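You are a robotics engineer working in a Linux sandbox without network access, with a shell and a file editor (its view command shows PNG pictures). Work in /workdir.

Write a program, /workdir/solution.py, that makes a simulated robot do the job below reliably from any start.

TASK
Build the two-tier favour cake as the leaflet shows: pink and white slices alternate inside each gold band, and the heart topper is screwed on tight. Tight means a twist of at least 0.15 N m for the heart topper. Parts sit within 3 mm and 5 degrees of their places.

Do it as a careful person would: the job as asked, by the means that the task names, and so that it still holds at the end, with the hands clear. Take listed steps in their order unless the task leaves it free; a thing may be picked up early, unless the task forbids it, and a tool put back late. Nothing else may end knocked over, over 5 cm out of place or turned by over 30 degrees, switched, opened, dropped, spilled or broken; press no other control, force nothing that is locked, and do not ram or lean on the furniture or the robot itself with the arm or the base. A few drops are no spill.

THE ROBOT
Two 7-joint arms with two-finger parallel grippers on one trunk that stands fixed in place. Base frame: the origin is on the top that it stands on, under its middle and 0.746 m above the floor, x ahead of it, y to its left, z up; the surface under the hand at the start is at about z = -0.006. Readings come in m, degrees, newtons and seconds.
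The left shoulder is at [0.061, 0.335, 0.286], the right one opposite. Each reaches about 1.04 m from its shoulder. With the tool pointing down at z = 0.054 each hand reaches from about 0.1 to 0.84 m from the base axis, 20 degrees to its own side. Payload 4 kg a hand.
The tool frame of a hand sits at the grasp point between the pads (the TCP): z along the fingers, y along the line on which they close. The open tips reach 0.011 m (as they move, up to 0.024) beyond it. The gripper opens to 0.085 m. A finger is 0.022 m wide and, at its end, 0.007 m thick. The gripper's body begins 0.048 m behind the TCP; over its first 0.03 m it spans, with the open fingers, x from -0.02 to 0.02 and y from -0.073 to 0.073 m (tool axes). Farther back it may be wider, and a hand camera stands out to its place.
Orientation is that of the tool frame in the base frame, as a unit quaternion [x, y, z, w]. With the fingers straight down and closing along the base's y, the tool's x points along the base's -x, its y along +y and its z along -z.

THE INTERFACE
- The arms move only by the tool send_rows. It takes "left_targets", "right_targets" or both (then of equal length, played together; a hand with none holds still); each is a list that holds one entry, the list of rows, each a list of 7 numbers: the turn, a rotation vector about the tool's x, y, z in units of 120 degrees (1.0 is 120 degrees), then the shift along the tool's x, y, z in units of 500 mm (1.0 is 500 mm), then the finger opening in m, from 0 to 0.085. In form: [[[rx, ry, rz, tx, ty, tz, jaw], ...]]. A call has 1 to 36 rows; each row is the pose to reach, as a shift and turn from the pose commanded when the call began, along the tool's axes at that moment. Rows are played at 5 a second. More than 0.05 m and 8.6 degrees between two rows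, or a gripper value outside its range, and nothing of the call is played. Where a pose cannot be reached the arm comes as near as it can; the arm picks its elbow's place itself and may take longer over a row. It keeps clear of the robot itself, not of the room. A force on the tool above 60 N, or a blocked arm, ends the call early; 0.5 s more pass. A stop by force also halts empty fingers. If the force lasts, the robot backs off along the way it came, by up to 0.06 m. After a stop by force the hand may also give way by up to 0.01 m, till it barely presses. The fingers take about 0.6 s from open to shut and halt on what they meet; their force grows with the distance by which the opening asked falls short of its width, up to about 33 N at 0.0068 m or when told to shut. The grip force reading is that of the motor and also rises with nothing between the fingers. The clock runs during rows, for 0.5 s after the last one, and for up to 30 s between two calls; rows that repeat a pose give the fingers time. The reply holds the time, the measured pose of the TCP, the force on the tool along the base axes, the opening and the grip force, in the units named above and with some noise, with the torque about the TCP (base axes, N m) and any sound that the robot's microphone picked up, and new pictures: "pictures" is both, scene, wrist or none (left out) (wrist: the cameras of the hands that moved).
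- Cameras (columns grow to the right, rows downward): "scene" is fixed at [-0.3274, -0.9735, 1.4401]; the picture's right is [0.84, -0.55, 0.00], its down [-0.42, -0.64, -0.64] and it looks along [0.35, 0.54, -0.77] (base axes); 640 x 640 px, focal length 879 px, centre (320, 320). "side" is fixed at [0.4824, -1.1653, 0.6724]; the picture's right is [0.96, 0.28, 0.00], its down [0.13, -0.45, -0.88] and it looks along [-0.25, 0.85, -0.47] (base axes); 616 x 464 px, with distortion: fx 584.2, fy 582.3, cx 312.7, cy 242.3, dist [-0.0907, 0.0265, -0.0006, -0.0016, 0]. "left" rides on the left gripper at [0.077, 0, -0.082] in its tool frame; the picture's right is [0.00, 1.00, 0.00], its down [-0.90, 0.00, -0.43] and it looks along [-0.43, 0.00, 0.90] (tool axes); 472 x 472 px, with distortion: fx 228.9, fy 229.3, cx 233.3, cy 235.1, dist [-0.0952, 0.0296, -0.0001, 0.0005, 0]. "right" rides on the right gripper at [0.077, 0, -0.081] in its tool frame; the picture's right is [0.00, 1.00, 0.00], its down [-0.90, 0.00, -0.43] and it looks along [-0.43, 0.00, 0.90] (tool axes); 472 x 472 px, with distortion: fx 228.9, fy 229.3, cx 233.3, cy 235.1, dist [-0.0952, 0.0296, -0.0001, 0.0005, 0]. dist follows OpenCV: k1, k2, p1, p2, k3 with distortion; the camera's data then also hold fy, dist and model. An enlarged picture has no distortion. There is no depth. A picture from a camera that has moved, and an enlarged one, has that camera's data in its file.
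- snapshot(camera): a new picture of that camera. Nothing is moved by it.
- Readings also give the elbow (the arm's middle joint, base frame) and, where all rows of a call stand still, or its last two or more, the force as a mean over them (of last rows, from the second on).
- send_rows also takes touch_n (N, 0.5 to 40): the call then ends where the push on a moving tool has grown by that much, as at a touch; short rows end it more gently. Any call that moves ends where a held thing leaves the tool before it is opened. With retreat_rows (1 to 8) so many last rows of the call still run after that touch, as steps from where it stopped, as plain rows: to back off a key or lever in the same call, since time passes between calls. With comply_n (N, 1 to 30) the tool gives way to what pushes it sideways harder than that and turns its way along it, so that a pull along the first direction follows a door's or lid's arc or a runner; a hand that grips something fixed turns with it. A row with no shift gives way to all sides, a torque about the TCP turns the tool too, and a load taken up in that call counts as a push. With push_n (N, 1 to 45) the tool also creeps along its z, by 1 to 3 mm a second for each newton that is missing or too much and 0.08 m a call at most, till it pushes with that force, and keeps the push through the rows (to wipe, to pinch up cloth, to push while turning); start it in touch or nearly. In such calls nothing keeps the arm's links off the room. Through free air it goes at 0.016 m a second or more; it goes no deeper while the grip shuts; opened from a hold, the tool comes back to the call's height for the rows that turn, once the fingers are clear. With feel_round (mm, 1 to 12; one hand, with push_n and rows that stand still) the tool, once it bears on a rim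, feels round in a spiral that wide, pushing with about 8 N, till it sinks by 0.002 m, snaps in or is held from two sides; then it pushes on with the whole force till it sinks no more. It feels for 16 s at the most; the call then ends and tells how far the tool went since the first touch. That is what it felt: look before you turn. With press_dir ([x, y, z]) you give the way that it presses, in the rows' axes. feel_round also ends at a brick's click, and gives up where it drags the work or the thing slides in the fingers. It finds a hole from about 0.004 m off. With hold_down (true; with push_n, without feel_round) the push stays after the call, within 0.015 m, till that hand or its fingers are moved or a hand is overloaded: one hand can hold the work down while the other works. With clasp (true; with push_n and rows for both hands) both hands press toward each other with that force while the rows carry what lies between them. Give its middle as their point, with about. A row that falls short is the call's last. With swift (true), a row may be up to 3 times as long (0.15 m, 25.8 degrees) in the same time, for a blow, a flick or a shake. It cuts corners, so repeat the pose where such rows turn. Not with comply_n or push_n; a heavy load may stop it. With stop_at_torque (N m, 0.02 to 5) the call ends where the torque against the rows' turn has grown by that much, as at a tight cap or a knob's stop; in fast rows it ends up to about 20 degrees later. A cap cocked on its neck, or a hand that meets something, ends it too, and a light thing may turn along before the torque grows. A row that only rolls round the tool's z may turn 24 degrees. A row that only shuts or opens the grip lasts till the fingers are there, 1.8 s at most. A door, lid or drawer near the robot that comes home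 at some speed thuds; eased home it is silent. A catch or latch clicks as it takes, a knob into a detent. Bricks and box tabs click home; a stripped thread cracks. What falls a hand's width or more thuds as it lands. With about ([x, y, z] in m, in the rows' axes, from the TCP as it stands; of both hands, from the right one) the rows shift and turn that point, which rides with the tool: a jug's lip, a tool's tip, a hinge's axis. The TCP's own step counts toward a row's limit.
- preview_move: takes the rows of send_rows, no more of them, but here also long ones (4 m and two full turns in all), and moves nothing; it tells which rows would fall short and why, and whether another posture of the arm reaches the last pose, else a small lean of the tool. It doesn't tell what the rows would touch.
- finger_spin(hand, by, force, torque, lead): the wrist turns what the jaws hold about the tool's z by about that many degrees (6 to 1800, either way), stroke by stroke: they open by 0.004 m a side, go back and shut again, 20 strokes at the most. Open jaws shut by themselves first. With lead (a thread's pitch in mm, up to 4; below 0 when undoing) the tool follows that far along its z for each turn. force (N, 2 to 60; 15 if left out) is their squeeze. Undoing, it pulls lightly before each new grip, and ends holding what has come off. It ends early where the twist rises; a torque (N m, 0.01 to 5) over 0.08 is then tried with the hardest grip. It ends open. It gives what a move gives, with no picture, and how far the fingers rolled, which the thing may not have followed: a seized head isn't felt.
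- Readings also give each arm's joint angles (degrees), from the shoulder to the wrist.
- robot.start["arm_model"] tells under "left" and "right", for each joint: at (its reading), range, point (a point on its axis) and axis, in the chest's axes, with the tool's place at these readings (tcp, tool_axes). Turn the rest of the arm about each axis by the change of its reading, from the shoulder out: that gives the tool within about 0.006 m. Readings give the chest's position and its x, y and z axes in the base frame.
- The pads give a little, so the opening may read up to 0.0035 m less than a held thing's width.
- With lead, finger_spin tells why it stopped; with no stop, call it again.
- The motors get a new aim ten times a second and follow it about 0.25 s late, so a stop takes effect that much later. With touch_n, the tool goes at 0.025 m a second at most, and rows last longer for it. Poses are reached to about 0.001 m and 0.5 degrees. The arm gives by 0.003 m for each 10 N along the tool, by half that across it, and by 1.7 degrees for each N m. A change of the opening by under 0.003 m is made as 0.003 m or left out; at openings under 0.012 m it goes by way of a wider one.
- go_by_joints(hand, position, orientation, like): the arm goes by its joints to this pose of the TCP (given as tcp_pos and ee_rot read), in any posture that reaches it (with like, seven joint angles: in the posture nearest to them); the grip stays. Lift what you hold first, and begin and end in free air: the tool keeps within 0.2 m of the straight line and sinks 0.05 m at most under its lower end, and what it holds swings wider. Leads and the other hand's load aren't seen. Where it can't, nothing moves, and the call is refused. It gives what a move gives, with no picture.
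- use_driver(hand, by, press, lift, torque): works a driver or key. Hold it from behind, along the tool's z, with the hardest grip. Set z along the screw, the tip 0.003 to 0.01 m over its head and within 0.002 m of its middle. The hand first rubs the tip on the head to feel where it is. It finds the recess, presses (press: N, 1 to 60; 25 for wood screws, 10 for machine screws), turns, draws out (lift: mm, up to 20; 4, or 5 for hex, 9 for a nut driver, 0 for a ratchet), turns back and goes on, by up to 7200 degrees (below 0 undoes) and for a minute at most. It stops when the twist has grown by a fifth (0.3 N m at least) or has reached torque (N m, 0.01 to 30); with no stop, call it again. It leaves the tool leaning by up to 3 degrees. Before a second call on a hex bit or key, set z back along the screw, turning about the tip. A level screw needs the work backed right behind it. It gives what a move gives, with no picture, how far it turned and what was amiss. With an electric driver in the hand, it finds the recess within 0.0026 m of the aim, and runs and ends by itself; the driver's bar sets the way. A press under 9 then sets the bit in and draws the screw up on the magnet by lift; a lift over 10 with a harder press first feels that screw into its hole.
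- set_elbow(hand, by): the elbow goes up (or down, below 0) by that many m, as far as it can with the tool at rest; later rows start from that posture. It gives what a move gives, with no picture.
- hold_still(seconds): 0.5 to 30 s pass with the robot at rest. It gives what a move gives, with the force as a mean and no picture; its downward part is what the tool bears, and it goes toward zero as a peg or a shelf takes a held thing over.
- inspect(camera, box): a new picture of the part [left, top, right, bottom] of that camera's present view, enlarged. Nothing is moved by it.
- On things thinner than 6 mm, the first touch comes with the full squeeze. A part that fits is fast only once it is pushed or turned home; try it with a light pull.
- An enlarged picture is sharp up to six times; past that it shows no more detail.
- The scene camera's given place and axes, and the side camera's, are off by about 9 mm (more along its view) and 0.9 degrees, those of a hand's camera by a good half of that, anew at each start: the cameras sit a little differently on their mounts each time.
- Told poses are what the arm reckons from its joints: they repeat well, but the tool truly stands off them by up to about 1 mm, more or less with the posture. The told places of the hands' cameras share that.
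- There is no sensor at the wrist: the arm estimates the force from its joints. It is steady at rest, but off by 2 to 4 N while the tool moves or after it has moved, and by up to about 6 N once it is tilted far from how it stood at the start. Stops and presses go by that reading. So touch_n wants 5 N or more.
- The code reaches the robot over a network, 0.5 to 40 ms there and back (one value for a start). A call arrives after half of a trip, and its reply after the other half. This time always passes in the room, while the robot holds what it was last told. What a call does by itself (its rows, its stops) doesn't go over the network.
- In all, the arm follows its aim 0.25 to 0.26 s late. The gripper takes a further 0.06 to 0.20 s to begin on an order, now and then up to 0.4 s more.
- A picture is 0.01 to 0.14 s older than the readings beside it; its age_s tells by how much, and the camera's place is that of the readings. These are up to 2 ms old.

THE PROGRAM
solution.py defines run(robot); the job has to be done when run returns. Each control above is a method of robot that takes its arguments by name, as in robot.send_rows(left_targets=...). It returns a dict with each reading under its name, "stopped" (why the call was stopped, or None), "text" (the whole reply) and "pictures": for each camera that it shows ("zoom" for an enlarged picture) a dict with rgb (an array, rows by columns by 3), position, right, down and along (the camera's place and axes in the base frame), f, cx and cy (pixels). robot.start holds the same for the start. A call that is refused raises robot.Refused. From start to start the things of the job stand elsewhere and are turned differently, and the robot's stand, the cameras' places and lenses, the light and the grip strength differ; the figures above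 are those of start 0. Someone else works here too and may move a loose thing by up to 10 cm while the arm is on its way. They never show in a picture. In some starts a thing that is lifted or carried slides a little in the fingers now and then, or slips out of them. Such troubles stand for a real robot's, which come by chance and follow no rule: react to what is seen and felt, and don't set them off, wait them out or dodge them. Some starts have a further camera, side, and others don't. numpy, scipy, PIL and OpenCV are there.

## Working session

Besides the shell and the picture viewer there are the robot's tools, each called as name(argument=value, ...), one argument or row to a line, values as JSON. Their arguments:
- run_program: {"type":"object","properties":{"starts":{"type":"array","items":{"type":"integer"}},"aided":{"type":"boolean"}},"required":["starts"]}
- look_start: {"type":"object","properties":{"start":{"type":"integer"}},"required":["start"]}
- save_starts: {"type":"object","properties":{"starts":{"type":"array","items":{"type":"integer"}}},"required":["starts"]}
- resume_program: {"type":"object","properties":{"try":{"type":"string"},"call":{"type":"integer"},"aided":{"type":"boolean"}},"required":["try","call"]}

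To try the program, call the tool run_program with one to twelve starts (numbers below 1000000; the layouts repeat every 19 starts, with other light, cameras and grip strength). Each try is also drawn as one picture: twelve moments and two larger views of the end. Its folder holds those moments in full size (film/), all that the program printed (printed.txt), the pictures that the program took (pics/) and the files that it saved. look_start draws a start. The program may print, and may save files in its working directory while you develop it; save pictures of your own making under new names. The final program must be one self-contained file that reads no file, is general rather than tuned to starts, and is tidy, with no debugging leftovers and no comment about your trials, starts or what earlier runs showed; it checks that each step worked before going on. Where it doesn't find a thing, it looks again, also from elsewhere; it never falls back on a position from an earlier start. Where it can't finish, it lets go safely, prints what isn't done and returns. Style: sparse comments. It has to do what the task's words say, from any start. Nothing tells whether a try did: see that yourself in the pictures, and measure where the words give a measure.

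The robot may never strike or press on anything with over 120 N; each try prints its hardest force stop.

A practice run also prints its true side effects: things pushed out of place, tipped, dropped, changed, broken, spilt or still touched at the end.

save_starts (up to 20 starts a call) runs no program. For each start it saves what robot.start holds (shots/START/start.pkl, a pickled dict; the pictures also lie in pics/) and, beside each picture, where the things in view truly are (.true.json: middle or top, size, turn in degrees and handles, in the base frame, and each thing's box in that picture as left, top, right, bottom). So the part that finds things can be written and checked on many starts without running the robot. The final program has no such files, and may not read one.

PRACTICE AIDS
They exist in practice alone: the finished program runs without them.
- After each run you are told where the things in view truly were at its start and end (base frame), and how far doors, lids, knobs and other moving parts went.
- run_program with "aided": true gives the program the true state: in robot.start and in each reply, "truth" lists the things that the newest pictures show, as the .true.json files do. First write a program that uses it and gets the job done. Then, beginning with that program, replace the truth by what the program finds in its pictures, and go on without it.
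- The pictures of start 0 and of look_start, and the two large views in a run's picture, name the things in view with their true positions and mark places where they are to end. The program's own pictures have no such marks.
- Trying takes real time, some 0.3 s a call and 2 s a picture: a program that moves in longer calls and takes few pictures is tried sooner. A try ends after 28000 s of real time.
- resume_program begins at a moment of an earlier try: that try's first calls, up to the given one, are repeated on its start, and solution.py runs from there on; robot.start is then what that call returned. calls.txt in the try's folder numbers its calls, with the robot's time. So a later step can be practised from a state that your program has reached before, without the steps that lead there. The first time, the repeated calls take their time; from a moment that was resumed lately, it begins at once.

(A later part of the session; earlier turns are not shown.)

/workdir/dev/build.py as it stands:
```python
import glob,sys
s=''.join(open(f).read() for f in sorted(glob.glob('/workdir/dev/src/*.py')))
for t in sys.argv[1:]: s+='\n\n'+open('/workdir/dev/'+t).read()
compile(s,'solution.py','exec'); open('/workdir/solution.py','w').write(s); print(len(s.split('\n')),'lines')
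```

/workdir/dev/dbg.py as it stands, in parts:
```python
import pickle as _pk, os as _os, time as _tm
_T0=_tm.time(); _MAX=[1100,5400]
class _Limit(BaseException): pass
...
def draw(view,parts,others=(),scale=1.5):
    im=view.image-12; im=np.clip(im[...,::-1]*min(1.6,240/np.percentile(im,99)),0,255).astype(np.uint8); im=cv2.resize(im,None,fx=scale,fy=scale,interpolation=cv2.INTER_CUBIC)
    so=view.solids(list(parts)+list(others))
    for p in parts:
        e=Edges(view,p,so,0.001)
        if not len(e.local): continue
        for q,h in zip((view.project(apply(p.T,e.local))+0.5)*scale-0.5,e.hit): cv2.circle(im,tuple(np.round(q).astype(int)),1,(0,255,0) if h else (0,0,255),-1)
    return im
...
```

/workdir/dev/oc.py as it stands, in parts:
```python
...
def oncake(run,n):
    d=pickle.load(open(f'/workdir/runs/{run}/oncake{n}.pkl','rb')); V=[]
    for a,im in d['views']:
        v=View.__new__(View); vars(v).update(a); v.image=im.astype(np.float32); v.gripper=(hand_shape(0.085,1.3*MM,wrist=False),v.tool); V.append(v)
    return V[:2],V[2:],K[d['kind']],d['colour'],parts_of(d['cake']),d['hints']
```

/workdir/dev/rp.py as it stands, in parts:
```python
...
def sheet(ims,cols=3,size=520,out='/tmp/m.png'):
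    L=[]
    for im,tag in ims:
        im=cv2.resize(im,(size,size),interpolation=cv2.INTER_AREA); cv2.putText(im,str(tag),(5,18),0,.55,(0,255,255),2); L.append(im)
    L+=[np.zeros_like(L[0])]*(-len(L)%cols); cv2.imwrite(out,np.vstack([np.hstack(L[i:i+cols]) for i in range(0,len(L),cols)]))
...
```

View /tmp/m.png

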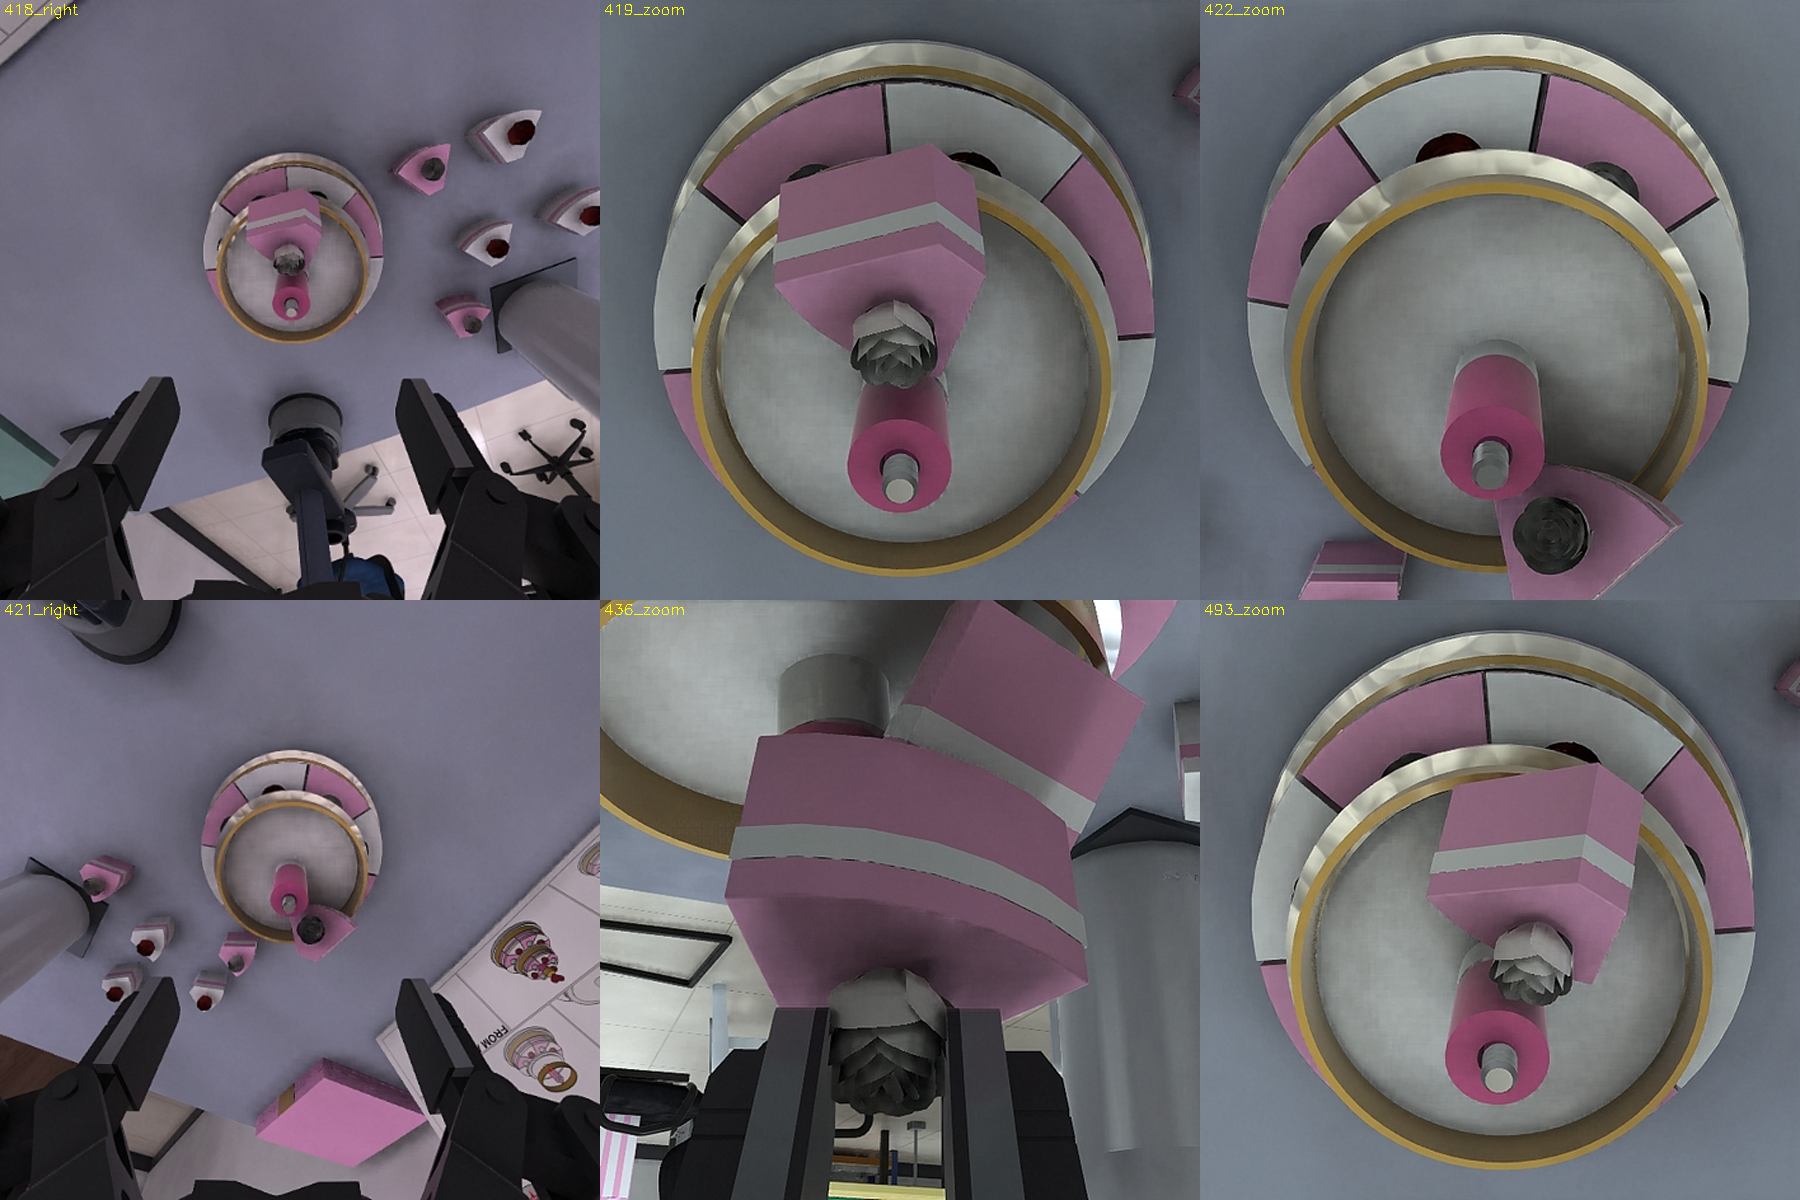

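```bash
cd /workdir/dev; cat src/b_vision.py
```

```text
# ---------------------------------------------------------------- seeing

class View:
    """A picture of a hand camera, aimed by that hand's calibration."""

    def __init__(self, picture, mount, eye, opening):
        self.image = cv2.GaussianBlur(picture["rgb"].astype(np.float32), (0, 0), 0.8) + 12
        self.size = np.array(self.image.shape[1::-1])
        self.focal = np.array([picture["f"], picture.get("fy", picture["f"])])
        self.centre = np.array([picture["cx"], picture["cy"]]) - 0.5
        self.dist = picture.get("dist", np.zeros(5))
        self.tool = camera_pose(picture) @ inv(mount)
        self.gripper = (hand_shape(round(opening, 3), 1.3 * MM, wrist=False), self.tool)
        self.aim(mount @ eye)

    def aim(self, mount):
        self.T = self.tool @ mount
        self.eye = self.T[:3, 3]

    def project(self, points):
        q = (points - self.eye) @ self.T[:3, :3]
        x, y = q[:, :2].T / np.maximum(q[:, 2], 1e-3)
        k1, k2, p1, p2, k3 = self.dist
        r = x * x + y * y
        gain = 1 + r * (k1 + r * (k2 + r * k3))
        bent = [x * gain + 2 * p1 * x * y + p2 * (r + 2 * x * x), y * gain + p1 * (r + 2 * y * y) + 2 * p2 * x * y]
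        return np.stack(bent, 1) * self.focal + self.centre

    def within(self, uv, margin=4):
        return ((uv > margin) & (uv < self.size - 1 - margin)).all(-1)

    def sample(self, uv):
        uv = np.clip(uv, -10, 5000).astype(np.float32)
        return cv2.remap(self.image, uv[..., 0], uv[..., 1], cv2.INTER_LINEAR, borderMode=cv2.BORDER_REPLICATE)

    def solids(self, parts):
        return Solids([self.gripper] + [(p.kind.shape, p.T) for p in parts])

    def sees(self, points, solids):
        return self.within(self.project(points)) & ~solids.hide(points, self.eye)

    def colours(self, points):
        return np.log(self.sample(self.project(points)[None])[0])

    def colour(self, points):
        return np.median(self.colours(points), axis=0)

    def scale(self, point):
        return self.focal[0] / max((point - self.eye) @ self.T[:3, 2], 0.03)

    def nearest_edges(self, uv, normal, reach, falling):
        """Offset and strength of the likeliest edge along each normal; falling marks the colours that should drop."""
        steps = np.arange(-reach - 1.5, reach + 1.6, 0.5)
        line = uv[:, None] + normal[:, None] * steps[:, None]
        across = normal[:, None, ::-1] * (-1, 1)
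        profile = np.mean([self.sample(line + k * across) for k in (-1.5, 0, 1.5)], axis=0)
        change = profile[:, 2:] - profile[:, :-2]
        slope, steps = np.linalg.norm(change, axis=2), steps[1:-1]
        peak = (slope[:, 1:-1] >= slope[:, :-2]) & (slope[:, 1:-1] > slope[:, 2:])
        wrong_way = (change * falling[:, None]).sum(2) > 0.25 * slope
        strength = slope / profile[:, 1:-1].mean(2)
        merit = np.minimum(strength, 0.12) * np.where(wrong_way, 0.3, 1) * np.exp(-(steps / reach) ** 2)
        merit = merit[:, 1:-1] * peak
        best, row = merit.argmax(1) + 1, np.arange(len(uv))
        a, b, c = slope[row, best - 1], slope[row, best], slope[row, best + 1]
        offset = steps[best] + np.clip(0.25 * (a - c) / np.minimum(a - 2 * b + c, -1e-9), -0.3, 0.3)
        return offset, strength[row, best] * (merit.max(1) > 0) * np.where(wrong_way[row, best], 0.6, 1)


def camera_pose(picture):
    axes = np.array([picture["right"], picture["down"], picture["along"]]).T
    return pose(picture["position"], Rotation.from_matrix(axes).as_rotvec())


def table_turn(picture):
    """How the table stands to the robot: the way that most long level lines in the room run, or run square to."""
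    ends = cv2.createLineSegmentDetector().detect(cv2.cvtColor(picture["rgb"], cv2.COLOR_RGB2GRAY))[0].reshape(-1, 2, 2)
    length = np.linalg.norm(ends[:, 0] - ends[:, 1], axis=1)
    rays = np.insert(ends - (picture["cx"], picture["cy"]), 2, picture["f"], axis=2) @ camera_pose(picture)[:3, :3].T
    x, y, _ = np.cross(rays[:, 0], rays[:, 1]).T
    turns = np.arange(-30, 30, 0.25) * DEG
    votes = np.exp(-(wrap(4 * (np.arctan2(y, x) - turns[:, None])) / (6 * DEG)) ** 2) @ (length * (length > 25))
    return turns[votes.argmax()]


class Edges:
    """Where a view shows the edges of a part, searched within reach of where they should be."""

    def __init__(self, view, part, solids, reach):
        self.view, self.part = view, part
        local, tangents, sort = part.kind.shape.outline(apply(inv(part.T), view.eye))
        points = apply(part.T, local)
        seen = view.sees(points, solids)
        self.shown = seen[sort != FOOT].mean() if (sort != FOOT).any() else 0.0
        self.local, points, self.sort = local[seen], points[seen], sort[seen]
        self.target, self.normal = np.zeros((2, 0, 2))
        self.weight, self.hit, self.merit = np.zeros((3, 0))
        if not seen.any():
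            return
        uv = view.project(points)
        along = view.project(points + 1e-4 * tangents[seen] @ part.T[:3, :3].T) - uv
        self.normal = unit(along[:, ::-1] * (-1, 1) + 1e-12)
        scale = view.scale(points.mean(0))
        pixels = np.clip(reach * scale, 1.5, 40)
        lit = np.linalg.norm(apply(part.T, part.kind.height * UP) - view.tool[:3, 3]) > 50 * MM
        falling = np.c_[lit * (self.sort == TOP), {"white": 1, "pink": -1}.get(part.colour, 0) * (self.sort == STRIPE),
                        np.zeros(len(uv))]
        offset, strength = view.nearest_edges(uv, self.normal, pixels, falling)
        self.target = uv + offset[:, None] * self.normal
        noise = 0.4 + 0.1 * MM * scale
        self.weight = (np.clip(strength / 0.06, 0, 1) ** 2 / (1 + (3 * offset / pixels) ** 2) ** 2
                       * np.where(self.sort == FOOT, 1 if part.in_hand else 0.3, 1) / noise ** 2)
        self.merit = np.clip(strength / 0.05, 0, 1) / (1 + (offset / (0.7 + 0.15 * MM * scale)) ** 2)
        self.hit = (abs(offset) < 0.6 + 0.25 * MM * scale) & (strength > 0.025)

    def equations(self, T):
        """World points, how each edge's pixel moves with its point, and the pixel errors."""
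        points = apply(T, self.local)
        uv = self.view.project(points)
        rate = [((self.view.project(points + 1e-5 * axis) - uv) * self.normal).sum(1) / 1e-5 for axis in np.eye(3)]
        return points, np.stack(rate, 1), ((self.target - uv) * self.normal).sum(1)


def motion_rows(points, rate, frame):
    """How the pixel errors change with a small shift and turn in that frame."""
    return np.c_[rate @ frame[:3, :3], np.cross(points - frame[:3, 3], rate) @ frame[:3, :3]]


def fit(views, parts, others, spread, reaches, frame=None, anchor=None):
    """Moves the parts together onto their edges; returns the share of edges met and the share in view.

    spread is how far they may shift (mm) and turn (degrees) along the axes of frame."""
    frame = shift(*parts[0].T[:3, 3]) if frame is None else frame
    spread = np.maximum(np.array(spread) * np.repeat([MM, DEG], 3), 1e-7)
    before = [p.T for p in parts] if anchor is None else [anchor]
    away = inv(frame) @ parts[0].T @ inv(before[0]) @ frame
    x = np.r_[away[:3, 3], rotvec(away)]
    for reach in reaches:
        found = []
        for view in views:
            solids = view.solids(others + parts)
            found += [Edges(view, p, solids, reach * MM) for p in parts]
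        H, g = np.diag(spread ** -2.0), -x / spread ** 2
        for edges in found:
            points, rate, error = edges.equations(edges.part.T)
            J = motion_rows(points, rate, frame @ shift(*x[:3]))
            H += J.T @ (J * edges.weight[:, None])
            g += J.T @ (edges.weight * error)
        x += np.linalg.solve(H, g)
        for p, T in zip(parts, before):
            p.T = frame @ pose(x[:3], x[3:]) @ inv(frame) @ T
    hits = np.concatenate([e.hit[e.sort != FOOT] for e in found])
    return hits.sum() / max(len(hits), 15), np.mean([e.shown for e in found])


def freedom(part, shift_mm, rise_mm, turn=6):
    """How a fit may move a part that rests on something level."""
    if part.leans():
        return shift_mm, shift_mm, 1.5, 6, 6, turn
    return shift_mm, shift_mm, rise_mm, 0, 0, turn if part.kind.period else 0


def table_colour(view, table):
    x, y = np.meshgrid(np.arange(0.08, 0.5, 0.012), np.arange(-0.5, 0.5, 0.012))
    points = at_height(np.c_[x.ravel(), y.ravel()], table)
    points = points[view.sees(points, view.solids([]))]
    colours = view.colours(points)
    tint = colours - colours.mean(1, keepdims=True)
    grey = colours[np.linalg.norm(tint - np.median(tint, axis=0), axis=1) < 0.06]
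    return np.percentile(grey, 35, axis=0) if len(grey) else np.median(colours, axis=0)


def colour_name(c):
    """Names a colour given in log units against the table's."""
    red, blue = c[0] - c[1], c[2] - c[1]
    if red > 0.55 and blue < 0.35 * red:
        return "red"
    if blue < -0.15 and red > 0.05 and red - blue > 0.27:
        return "gold"
    if red > 0.28 and blue > 0.1 * red:
        return "pink"
    return "white" if c.mean() > 0.04 else "grey"


def colour_of(view, part, table_shade):
    """The part's colour if it is one that its kind comes in, else None."""
    kind = part.kind

    def name(points):
        points = apply(part.T, points)
        points = points[view.sees(points, view.solids([]))]
        return colour_name(view.colour(points) - table_shade) if len(points) else None

    if kind in SLICES:
        top = kind.shape.edges[kind.shape.edges[:, 12] == TOP]
        face = view.colour(apply(part.T, top[:, :3] - 2.5 * MM * top[:, 9:12])) - table_shade
        rose = view.colour(apply(part.T, at_height(circle(4 * MM, 8), kind.height + 12 * MM))) - table_shade
        if (face - rose).mean() < 0.2 or face[0] < 0:
            return None
        return "white" if rose[0] - rose[1] > face[0] - face[1] + 0.1 else "pink"
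    if kind in PILLARS:
        wanted = "white" if kind is LONG_PILLAR else "pink"
        return wanted if name(at_height(circle(8.5 * MM, 16), kind.height)) == wanted else None
    if kind in BANDS:
        return "gold" if name(at_height(circle(kind.radius, 40), kind.height)) == "gold" else None
    if kind is TOPPER:
        return "red" if name(np.array([(x, 0, 42 * MM) for x in (-9 * MM, -5 * MM, 5 * MM, 9 * MM)])) == "red" else None
    return "white" if name(at_height(circle(0.7 * kind.radius, 24), kind.height)) == "white" else None


CELL = 1.5 * MM


def guesses(view, kind, table, table_shade):
    """Poses at which the view suggests an upright part of that kind."""
    ahead = view.eye[:2] + 0.25 * view.eye[2] * unit(view.T[:2, 2] + 1e-9)
    span, pad = int(min(1.15 * view.eye[2], 0.42) / CELL), 70
    grid = np.stack(np.mgrid[-span:span, -span:span], -1) * CELL + ahead

    def level(height):
        """The view laid flat at that height, as red, green and blue against the table's, and where it holds."""
        uv = view.project(at_height(grid.reshape(-1, 2), table + height)).reshape(grid.shape)
        flat = cv2.GaussianBlur(np.log(view.sample(uv)), (0, 0), 0.6) - table_shade.astype(np.float32)
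        return *flat.transpose(2, 0, 1), view.within(uv).astype(np.float32)

    def gold(height):
        red, green, blue, valid = level(height)
        return np.pad(np.clip((green - blue) / 0.4, 0, 1) * np.clip(red / 0.3 + 1, 0, 1) * valid, pad)

    def correlate(image, offsets, weights=1.0):
        total = np.zeros(grid.shape[:2], np.float32)
        for (i, j), w in zip(np.round(offsets / CELL).astype(int) + pad, np.broadcast_to(weights, len(offsets))):
            total += np.float32(w) * image[i:i + 2 * span, j:j + 2 * span]
        return total / len(offsets)

    angles = np.arange(0, kind.period, 7.5 * DEG) if kind in SLICES else np.zeros(1)
    if kind in BANDS:
        rim = gold(kind.height)
        scores = [correlate(rim, circle(kind.radius, 60)) - 0.5 * correlate(rim, circle(kind.radius - 15 * MM, 30))]
    elif kind is TOPPER:
        red, green, blue, valid = level(39 * MM)
        heart = np.pad(np.clip((red - np.maximum(green, blue) - 0.3) / 0.5, 0, 1) * (red > -0.8) * valid, pad)
        scores = [0.6 * correlate(heart, circle(2 * MM, 6)) + 0.6 * correlate(gold(14 * MM), circle(9 * MM, 12)) - 0.1]
    else:
        red, _, _, valid = level(kind.height)
        gradient = np.stack(np.gradient(red))
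        gradient *= valid / np.maximum(np.hypot(*gradient), 0.04)
        gx, gy = np.pad(gradient[0], pad), np.pad(gradient[1], pad)
        e = kind.shape.edges
        e = e[(e[:, 12] == TOP) & (abs(e[:, 2] - kind.height) < 5 * MM)]
        e = e[::max(1, len(e) // 30)]
        scores = [correlate(gx, e[:, :2] @ turn, -(e[:, 9:11] @ turn)[:, 0])
                  + correlate(gy, e[:, :2] @ turn, -(e[:, 9:11] @ turn)[:, 1])
                  for turn in (spin(a)[:2, :2].T for a in angles)]
    scores = np.array(scores)
    best = scores.max(0) * (grid[..., 0] > -0.02) * (grid[..., 0] < 0.66)
    peaks = np.argwhere((best == ndimage.maximum_filter(best, 15)) & (best > (0.3 if kind.radius > 0.05 else 0.55)))
    peaks = sorted(peaks, key=lambda ij: -best[tuple(ij)])[:16 if kind in SLICES + PILLARS else 3]
    return [shift(*grid[i, j], table) @ spin(angles[scores[:, i, j].argmax()] + extra)
            for i, j in peaks for extra in np.arange(8 if kind is TOPPER else 1) * np.pi / 8]


def overlap(a, b):
    """Whether two parts would fill the same space."""
    lower, upper = sorted((a, b), key=lambda p: p.T[2, 3])
    small, large = sorted((a, b), key=lambda p: p.kind.radius)
    if a.leans() or b.leans():
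        return Solids([(large.kind.shape, large.T)]).distance(apply(small.T, small.kind.shape.cloud)).min() < -5 * MM
    if upper.T[2, 3] - lower.T[2, 3] > max(lower.kind.height - 5 * MM, (4 if upper.kind in SLICES else 10) * MM):
        return False
    if small.kind in BANDS:
        return a.kind is b.kind or large.kind not in BANDS and 10 * MM < apart(a.T, b.T) < large.kind.radius
    if large.kind in BANDS and apart(a.T, b.T) + 0.6 * small.kind.radius < large.kind.radius:
        return False
    return apart(a.T, b.T) < large.kind.radius + 0.3 * small.kind.radius


def detect(view, table, kinds=KINDS, known=(), rise=0.7, least=0.7):
    """The upright parts that the view shows on the table, beside the known ones."""
    table_shade = table_colour(view, table)
    known, found = list(known), []
    for kind in kinds:
        for T in guesses(view, kind, table, table_shade):
            part = Part(kind, T)
            part.colour = "gold" if kind in BANDS else colour_of(view, part, table_shade)
            if not part.colour or any(overlap(part, p) for p in known):
                continue
            part.match, shown = fit([view], [part], known, freedom(part, 4, rise, 15), (5, 4, 3, 2.5, 2, 1.5))
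            part.colour = colour_of(view, part, table_shade)
            stands = abs(part.T[2, 3] - table) < (3 * rise + 2) * MM
            if part.colour and part.match > least and shown > 0.55 and stands:
                found.append(part)
    kept = []
    for part in sorted(found, key=lambda p: -p.match - 2 * p.kind.radius):
        if not any(overlap(part, p) for p in kept):
            kept.append(part)
    return kept


def tinted(colour, c):
    """How well colours, in log units against the table's, suit a part of that colour; 1 or more is well."""
    red, green, blue = np.moveaxis(c, -1, 0)
    if colour == "white":
        return np.minimum(red, blue) / 0.08
    return np.minimum((red - green) / 0.2, (blue - green) / 0.03) if colour == "pink" else (red - blue) / 0.45


def detect_lying(view, table, kind, colour, known, area):
    """The best fits of a toppled part within that area, beside the known ones."""
    table_shade, solids, rests = table_colour(view, table), view.solids(known), ways_to_lie(kind)
    log = np.log(view.image)
    gx, gy = np.gradient(log, axis=1), np.gradient(log, axis=0)
    slopes = np.array([np.linalg.norm(gx * np.cos(a) + gy * np.sin(a), axis=2) for a in np.arange(8) * np.pi / 8])
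    edgy = np.clip((slopes - np.roll(slopes, 4, 0)) / 0.04, 0, 1) * (slopes > 0.88 * slopes.max(0))
    edgy = ndimage.gaussian_filter(ndimage.maximum_filter(edgy, (1, 3, 3)), (0, 0.8, 0.8))
    edgy -= 0.5 * edgy.mean(0)

    spots = at_height(np.mgrid[0:0.62:0.003, -0.7:0.7:0.003].reshape(2, -1).T, table + 15 * MM)
    spots = spots[view.within(view.project(spots), 10) & (np.linalg.norm(spots - view.eye, axis=1) < 1.6 * view.eye[2])]
    u, v = np.round(view.project(spots)).astype(int).T
    spots = spots[ndimage.maximum_filter(tinted(colour, log - table_shade), 5)[v, u] > 1]
    spots = spots[np.array([cv2.pointPolygonTest(area, xy, True) > -0.08 for xy in spots[:, :2].tolist()], bool)]
    tiles, trials = spots[:, :2] // 0.045 @ (100, 1), []
    for tile in (spots[tiles == number] for number in np.unique(tiles)):
        tile, scored = tile[view.sees(tile, solids)], []
        for rest, turn in product(rests if len(tile) > 8 else (), np.arange(36) * 10 * DEG):
            T = shift(*tile[:, :2].mean(0), table) @ spin(turn) @ rest
            points, tangents, _ = kind.shape.outline(apply(inv(T), view.eye))
            uv = view.project(apply(T, points))
            du, dv = (view.project(apply(T, points + 1e-4 * tangents)) - uv).T
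            facing = np.round(np.arctan2(-du, dv) * 8 / np.pi).astype(int) % 8
            moves = view.project(tile) - view.project(tile.mean(0)[None])
            u, v = np.moveaxis(np.clip(np.round(uv + moves[:, None]), 0, view.size - 1).astype(int), -1, 0)
            scores = edgy[facing, v, u].mean(1)
            scored.append((scores.max(), shift(*tile[scores.argmax()] - tile.mean(0)) @ T))
        trials += sorted(scored, key=lambda s: -s[0])[:6]
    found = []
    for _, T in sorted(trials, key=lambda s: -s[0])[:24]:
        part = Part(kind, T, colour)
        part.match, shown = fit([view], [part], known, freedom(part, 4, 1, 15), (5, 4, 3, 2.5, 2, 1.5))
        cloud = apply(part.T, kind.shape.cloud)
        suits = tinted(colour, view.colours((cloud + cloud.mean(0)) / 2) - table_shade) > 1
        if part.match > 0.68 and shown > 0.5 and suits.mean() > 0.4 and not any(overlap(part, p) for p in known):
            found.append(part)
    return sorted(found, key=lambda p: -p.match)[:3]


def detect_leaning(view, table, kind, colour, known):
    """The best fits of a band or plate that rests with one side on something."""
    table_shade, found = table_colour(view, table), []
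    for tilt in (6 * DEG, 14 * DEG):
        middles = guesses(view, kind, table + kind.radius * np.sin(tilt), table_shade)
        for T, turn in product(middles, np.arange(8) * 45 * DEG):
            part = Part(kind, T @ spin(turn) @ pose(rot=(tilt, 0, 0)), colour)
            part.match, shown = fit([view], [part], known, (6, 6, 3, 4, 4, 0), (9, 7, 5, 4, 3, 2.5, 2, 1.5))
            if part.match > 0.75 and shown > 0.55 and colour_of(view, part, table_shade):
                found.append(part)
    return sorted(found, key=lambda p: -p.match)[:2]


def detect_toppled(view, table, kind, colour, known, area):
    if ways_to_lie(kind):
        return detect_lying(view, table, kind, colour, known, area)
    return detect_leaning(view, table, kind, colour, known)


def detect_on_cake(wide, close, kind, colour, cake, hints):
    """The best fit of a part anywhere on the cake: wide views suggest poses, close ones from two sides try them."""
    board, found = cake[0], []
    middle = np.float32(board.T[:2, 3] + circle(10 * MM, 8))
    decks = {p.kind: p.T[2, 3] + p.kind.height for p in cake if p.kind in (BOARD, PLATE, *SLICES)}
    for view, deck in product(wide, decks.values()):
        seen = detect(view, deck, [kind], cake, rise=3, least=0.6)
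        seen += detect_toppled(view, deck, kind, colour, cake, middle)
        hints = hints + [p.T for p in seen if apart(p.T, board.T) < BOARD.radius + kind.radius]
    shades = [table_colour(view, board.T[2, 3]) for view in wide]
    for jolts in np.random.default_rng(0).normal(size=(5, 6, 2, 3)):
        for part in (Part(kind, T, colour) for T in hints):
            part.match, shown = fit(close, [part], cake, freedom(part, 4, 1, 15), (6, 5, 4, 3, 2, 1.5, 1, 1))
            coloured = any(colour_of(view, part, shade) == colour for view, shade in zip(wide, shades))
            if shown > 0.3 and (coloured or part.lies()) and not any(overlap(part, p) for p in cake):
                found.append(part)
        found.sort(key=lambda p: -p.match + 0.04 * p.leans())
        hints = [p.T @ pose(3 * MM * a, 5 * DEG * b) for p in found[:3] for a, b in jolts if found[0].match < 0.9]
    return found[:1]


def agreed_parts(views, table):
    """What several views show alike, once the camera's unknown offset across the tool is taken out."""
    seen = [(v.tool[:2, :2], p) for v in views for p in detect(v, table, rise=6, least=0.55)]
    if not seen:
        return [], np.zeros(3)
    turns, xy = np.array([t for t, _ in seen]), np.array([p.T[:2, 3] for _, p in seen])
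    alike = np.array([[str(p) == str(q) for _, q in seen] for _, p in seen])

    def closeness(offset):
        moved = xy + turns @ offset
        return alike * np.exp(-((moved - moved[:, None]) ** 2).sum(2) / (9 * MM) ** 2)

    offset = max(np.mgrid[-24:25, -24:25].reshape(2, -1).T * MM, key=lambda o: closeness(o).sum())
    near, parts = closeness(offset), []
    for i in np.argsort(-near.sum(1)):
        part = seen[i][1]
        part.T[:2, 3] = near[i] @ (xy + turns @ offset) / near[i].sum()
        if near[i].sum() > 1.3 and not any(overlap(part, p) for p in parts):
            parts.append(part)
    return parts, np.r_[offset, 0]


def adjust(views, mount, table, ahead):
    """The camera's true seat on its hand, the table's height and the parts on it, and how well they agree."""
    views = [copy(view) for view in views]
    for view in views:
        view.aim(mount @ shift(z=ahead))
    parts, offset = agreed_parts(views, table)
    first_part, first_view = 7, 7 + 3 * len(parts)
    spread = np.r_[[6 * MM] * 3, [0.6 * DEG] * 3, 10 * MM, np.tile([20 * MM, 20 * MM, 20 * DEG], len(parts)),
                   np.tile([0.35 * MM] * 3 + [0.05 * DEG] * 3, len(views))]
    x = np.r_[offset @ mount[:3, :3] + (0, 0, ahead), 0, 0, 0, table, np.zeros(len(spread) - 7)]
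    mean = np.r_[np.zeros(6), x[6:]]
    before, tools = [shift(*p.T[:2, 3]) @ spin(heading(p.T)) for p in parts], [v.tool for v in views]
    for reach in (10, 10, 8, 8, 6, 5, 4, 3, 2.5, 2, 2, 1.5, 1.5, 1.5):
        for part, T, (dx, dy, turn) in zip(parts, before, x[first_part:first_view].reshape(-1, 3)):
            part.T = shift(dx, dy, x[6]) @ T @ spin(turn)
        H, g, hits = np.diag(spread ** -2.0), (mean - x) / spread ** 2, []
        for i, (view, slack) in enumerate(zip(views, x[first_view:].reshape(-1, 6))):
            view.tool = tools[i] @ pose(slack[:3], slack[3:])
            view.aim(mount @ pose(x[:3], x[3:6]))
            solids = view.solids(parts)
            for j, part in enumerate(parts):
                edges = Edges(view, part, solids, reach * MM)
                points, rate, error = edges.equations(part.T)
                J, k, n = np.zeros((len(points), len(x))), first_part + 3 * j, first_view + 6 * i
                J[:, :6] = -motion_rows(points, rate, view.T)
                J[:, [k, k + 1, 6, k + 2]] = motion_rows(points, rate, shift(*part.T[:3, 3]))[:, [0, 1, 2, 5]]
                J[:, n:n + 6] = -motion_rows(points, rate, view.tool)
                H += J.T @ (J * edges.weight[:, None])
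                g += J.T @ (edges.weight * error)
                hits += list(edges.hit[edges.sort == TOP])
        x += np.linalg.solve(H, g)
    return pose(x[:3], x[3:6]), x[6], parts, sum(hits) / max(len(hits), 500)


def calibrate(views, mount, table):
    """The best adjustment, begun with the camera at different places along its view."""
    trials = []
    for ahead in (0, 18 * MM, -18 * MM):
        trials.append(adjust(views, mount, table, ahead))
        if trials[-1][-1] > 0.85:
            break
    return max(trials, key=lambda trial: trial[-1])


def fit_resting(view, part, others, reach, rise):
    """The part as it rests; it counts as turned, shifted or tipped only if that explains the view clearly better."""
    turned = [(part.T @ spin(a), 0.1) for a in np.arange(1, 8) * np.pi / 8 if part.kind is TOPPER]
    shifted = [(shift(x, y) @ part.T, 0.1) for x, y in circle(2.5 * MM, 6)]
    tipped = [(part.T @ pose(2 * MM * UP, (x, y, 0)), 0.25) for x, y in circle(5 * DEG, 6) if part.kind in SLICES]
    trials = []
    for T, doubt in ((part.T, 0), *turned, *shifted, *tipped):
        for aside, up, bonus in ((reach, rise, 0.1), (reach, 0.1, 0.05), (1.2, 0.1, 0)):
            trial = replace(part, T=T)
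            trial.match, _ = fit([view], [trial], others, freedom(trial, aside, up),
                                 np.minimum(aside, (aside, aside, 2, 1.5, 1, 1)))
            floats = 0 if trial.leans() else np.clip(abs(trial.T[2, 3] - part.T[2, 3]) / MM - 1.2, 0, 2)
            trials.append((trial.match + bonus - 0.15 * floats - doubt, trial))
        if max(merit for merit, _ in trials) > 0.85:
            break
    return max(trials, key=lambda t: t[0])[1]


SLIDES = [pose((x * MM, 0, z * MM), (0, pitch * DEG, roll * DEG))
          for (x, z), pitch, roll in product(((0, 0), (4, 0), (-4, 0), (0, 4), (0, -4)), (0, -6, 6), (0, -7, 7))]


def fit_held(view, part, others):
    """The part as it sits in the hand; it counts as having slid only if that explains the view clearly better."""
    def merit(p):
        merits = Edges(view, p, view.solids(others + [p]), 1 * MM).merit
        return merits.sum() / max(len(merits), 15)

    still = replace(part, in_hand=True)
    still.match, _ = fit([view], [still], others, (0.4, 0.4, 0.3, 0.1, 0.15, 0.4), (2.5, 2, 1.5, 1, 1), view.tool)
    slides = SLIDES if part.kind in SLICES else SLIDES[::3]
    trials = [replace(still, T=view.tool @ slide @ inv(view.tool) @ part.T) for slide in slides]
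    for trial in trials:
        fit([view], [trial], others, (1, 0.3, 1, 0.2, 1.5, 3), (6, 5, 4, 3), view.tool)
        trial.match, _ = fit([view], [trial], others, (1, 0.3, 1, 0.2, 1, 3), (3, 2.5, 2, 1.5, 1, 1), view.tool, part.T)
    return max(trials + [still], key=lambda p: merit(p) + 0.06 * (p is still))
```

```bash
cd /workdir/dev; ls ../runs/*/oncake*.pkl; cat oc.py; cat rp.py; cat x.py | head -80; sed -i 's/_MAX=\[1100,5400\]/_MAX=[400,5400]/' dbg.py; python build.py dbg.py hook.py
```

```text
../runs/045_start74/oncake235.pkl
../runs/045_start74/oncake492.pkl
../runs/045_start76/oncake343.pkl
../runs/045_start78/oncake209.pkl
../runs/045_start78/oncake302.pkl
../runs/045_start78/oncake364.pkl
../runs/045_start78/oncake418.pkl
../runs/045_start78/oncake424.pkl
../runs/045_start78/oncake640.pkl
../runs/045_start78/oncake677.pkl
../runs/045_start78/oncake715.pkl
../runs/045_start78/oncake749.pkl
../runs/045_start78/oncake786.pkl
../runs/045_start78/oncake820.pkl
../runs/045_start80/oncake615.pkl
../runs/045_start81/oncake152.pkl
../runs/045_start81/oncake394.pkl
../runs/045_start81/oncake484.pkl
../runs/045_start81/oncake520.pkl
../runs/045_start81/oncake558.pkl
../runs/045_start81/oncake595.pkl
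../runs/045_start81/oncake631.pkl
../runs/045_start81/oncake667.pkl
../runs/045_start82/oncake219.pkl
../runs/045_start82/oncake273.pkl
../runs/045_start82/oncake371.pkl
../runs/045_start82/oncake407.pkl
../runs/045_start82/oncake443.pkl
../runs/045_start82/oncake481.pkl
../runs/045_start82/oncake519.pkl
../runs/045_start82/oncake557.pkl
../runs/045_start83/oncake303.pkl
../runs/045_start83/oncake338.pkl
../runs/045_start83/oncake374.pkl
../runs/045_start83/oncake411.pkl
../runs/045_start83/oncake448.pkl
../runs/045_start83/oncake482.pkl
../runs/046_start81/oncake472.pkl
../runs/047_start78/oncake623.pkl
exec(open('rp.py').read())
def oncake(run,n):
    d=pickle.load(open(f'/workdir/runs/{run}/oncake{n}.pkl','rb')); V=[]
    for a,im in d['views']:
        v=View.__new__(View); vars(v).update(a); v.image=im.astype(np.float32); v.gripper=(hand_shape(0.085,1.3*MM,wrist=False),v.tool); V.append(v)
    return V[:2],V[2:],K[d['kind']],d['colour'],parts_of(d['cake']),d['hints']
"""replay: recs(run) -> logged fits with their views"""
import glob,json,pickle,sys,os
exec(''.join(open(f).read() for f in sorted(glob.glob('/workdir/dev/src/*.py'))))
_d=open('/workdir/dev/dbg.py').read(); exec(_d[_d.index('def pp'):_d.index('def show')]); np.set_printoptions(precision=1,suppress=True,linewidth=200)
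K={k.name:k for k in KINDS}
def parts_of(L): return [Part(K[n],*r) for n,*r in L]
def recs(run,upto=2000):
    run='/workdir/runs/'+run; J=[(f,json.load(open(f))) for f in sorted(glob.glob(run+'/pics/*_zoom.json'),key=lambda f:int(os.path.basename(f).split('_')[0]))[:700]]
    f=open(run+'/fits.pkl','rb'); k=0
    while True:
        try: r=pickle.load(f)
        except Exception: return
        if r['n']>upto: return
        for i in range(k,len(J)):
            j=J[i][1]
            if abs(j['f']-r['view']['focal'][0])<0.06 and abs(j['cx']-.5-r['view']['centre'][0])<0.06 and abs(j['cy']-.5-r['view']['centre'][1])<0.06: break
        else: continue
        k=i+1; r['file']=J[i][0][:-4]+'png'; r['parts']=parts_of(r['parts']); r['others']=parts_of(r['others']); r['part']=r['parts'][0]; yield r
def view_of(r):
    v=View.__new__(View); vars(v).update(r['view']); rgb=cv2.imread(r['file'])[...,::-1]
    v.image=cv2.GaussianBlur(rgb.astype(np.float32),(0,0),0.8)+12; v.gripper=(hand_shape(round(r['width'],3),1.3*MM,wrist=False),v.tool); return v
def sheet(ims,cols=3,size=520,out='/tmp/m.png'):
    L=[]
    for im,tag in ims:
        im=cv2.resize(im,(size,size),interpolation=cv2.INTER_AREA); cv2.putText(im,str(tag),(5,18),0,.55,(0,255,255),2); L.append(im)
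    L+=[np.zeros_like(L[0])]*(-len(L)%cols); cv2.imwrite(out,np.vstack([np.hstack(L[i:i+cols]) for i in range(0,len(L),cols)]))
def state(run,n):
    d=pickle.load(open(f'/workdir/runs/{run}/state{n}.pkl','rb')); job=Job.__new__(Job); job.held=None; job.tried=Counter(); job.H=np.eye(4); job.arms=[]; vars(job).update(d['rest'])
    for v in d['arms']:
        a=Arm.__new__(Arm); vars(a).update(v); job.arms.append(a)
    job.arm=[a for a in job.arms if a.name==d['arm']][0]; job.loose=parts_of(d['loose']); job.cake=parts_of(d['cake']); job.area=d['rest'].get('area',cv2.convexHull(cloud_of(job.others())[:, :2].astype(np.float32))); return job
def wide(run,n,arm,opening=0.085):
    f=f'/workdir/runs/{run}/pics/{n:03d}_{arm.name}'; j=json.load(open(f+'.json')); j['rgb']=cv2.imread(f+'.png')[...,::-1]
    return View(j,arm.mount,arm.eye,opening)
CASES={1025.3:('045_start76',582,0),1104.6:('045_start81',435,1),1427.9:('045_start78',588,1)}
def _run(robot):
    name,n,lost=CASES[min(CASES,key=lambda t:abs(t-robot.start['time_s']))]
    job=load_state(robot,f'/workdir/runs/{name}/state{n}.pkl')
    if lost:
        for a in job.arms: a.note(robot.start); a.aim=a.T; a.opening=a.width
        job.switch(max(job.arms,key=lambda a:apart(a.T,a.rest)))
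        job.loose=[p for p in job.loose if p.kind is not job.undone()[0]]
    last=job.undone()[0]; job.work_through(last)
    if last in (LARGE_SLICE,TOPPER): job.true_up(SMALL_SLICE if last is TOPPER else last)
    job.park(job.arm)
2004 lines
```

run_program(
  starts=[106],
)

```text
start 106: the program ran to its end; ended at 704 s after 401 calls; force stops 0; side effects: none; picture: runs/052_start106/film.png
truly, at the start (base frame, m): cake board middle [0.249, -0.087, 0.073], turned -81.0 degrees; long white pillar middle [0.373, -0.437, 0.03], turned -54.0 degrees; large gold band middle [0.408, -0.283, 0.007], turned -85.0 degrees; silver tier plate middle [0.415, 0.032, 0.008], turned -86.0 degrees; short pink pillar middle [0.295, -0.435, 0.015], turned -49.0 degrees; small gold band middle [0.398, -0.289, 0.006], turned -81.0 degrees; large pink cake slice middle [0.132, 0.062, 0.026], turned -81.0 degrees; large white cake slice middle [0.169, 0.254, 0.026], turned -70.0 degrees; large pink cake slice middle [0.188, 0.163, 0.026], turned -81.0 degrees; large white cake slice middle [0.251, 0.068, 0.026], turned -101.0 degrees; large pink cake slice middle [0.269, 0.256, 0.026], turned -76.0 degrees; large white cake slice middle [0.283, 0.169, 0.026], turned -86.0 degrees; large pink cake slice middle [0.393, 0.171, 0.026], turned -96.0 degrees; large white cake slice middle [0.367, 0.285, 0.026], turned -65.0 degrees; small pink cake slice middle [0.103, -0.236, 0.021], turned -105.0 degrees; small white cake slice middle [0.18, -0.273, 0.021], turned -78.0 degrees
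truly, at the end (base frame, m): cake board middle [0.249, -0.087, 0.073], turned -81.0 degrees; long white pillar middle [0.249, -0.086, 0.047], turned -48.0 degrees; large gold band middle [0.248, -0.087, 0.02], turned -96.0 degrees; silver tier plate middle [0.248, -0.087, 0.091], turned -95.0 degrees; short pink pillar middle [0.249, -0.087, 0.121], turned -15.0 degrees; small gold band middle [0.248, -0.087, 0.093], turned -114.0 degrees; large pink cake slice middle [0.252, -0.133, 0.043], turned -176.0 degrees; large white cake slice middle [0.279, -0.051, 0.043], turned -41.0 degrees; large pink cake slice middle [0.245, -0.04, 0.043], turned 5.0 degrees; large white cake slice middle [0.284, -0.117, 0.043], turned -131.0 degrees; large pink cake slice middle [0.295, -0.083, 0.043], turned -86.0 degrees; large white cake slice middle [0.212, -0.056, 0.043], turned 50.0 degrees; large pink cake slice middle [0.201, -0.09, 0.043], turned 94.0 degrees; large white cake slice middle [0.218, -0.123, 0.043], turned 140.0 degrees; small pink cake slice middle [0.281, -0.085, 0.111], turned -84.0 degrees; small white cake slice middle [0.18, -0.273, 0.021], turned -78.0 degrees
LIMIT
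```

```bash
cd /workdir/dev; grep -n "STATE\|TROUBLE\|PLAN.*small\|OVER turned" ../runs/052_start106/log.txt | tail -14; cat > t1.py <<'E'
exec(open('oc.py').read())
ims=[]
for f in sorted(glob.glob('../runs/*/oncake*.pkl')):
    run=f.split('/')[2]; n=int(f.split('oncake')[1][:-4])
    w,c,kind,col,cake,h=oncake(run,n)
    ims.append((draw(c[0],[],[],1),f'{run[:3]}_{run[9:]} {n} {col[0]} {kind.name}'))
sheet(ims,8,240)
E
OMP_NUM_THREADS=1 python t1.py
```

```text
163:[235] STATE 235 11 10
179:[257] STATE 257 10 11
182:[262] OVER turned 4.5
202:[287] STATE 287 9 12
219:[311] STATE 311 8 13
220:[312] PLAN gold small band right from [ 397.4 -289.4] to [248.2 -86.8  85.5] 4 facing 0 tilt -36 cost 2.1
239:[334] STATE 334 7 14
240:[335] PLAN pink small slice right from [ 295.5 -372.9] to [ 235.3 -118.9   88.3] -116 facing 45 tilt -45 cost 4.6
255:[354] STATE 354 6 15
256:[355] PLAN pink small slice right from [ 104.8 -236. ] to [283.9 -86.4  87.9] 4 facing 23 tilt -36 cost 3.0
272:[376] STATE 376 5 16
273:[377] PLAN white small slice right from [ 178.7 -365.5] to [214.6 -89.5  88.6] -176 facing -22 tilt -36 cost 2.4
292:[397] STATE 397 4 17
295:[399] PLAN white small slice right from [ 181.6 -272.7] to [ 266.5 -115.7   88.3] -56 facing 0 tilt -27 cost 2.0
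```

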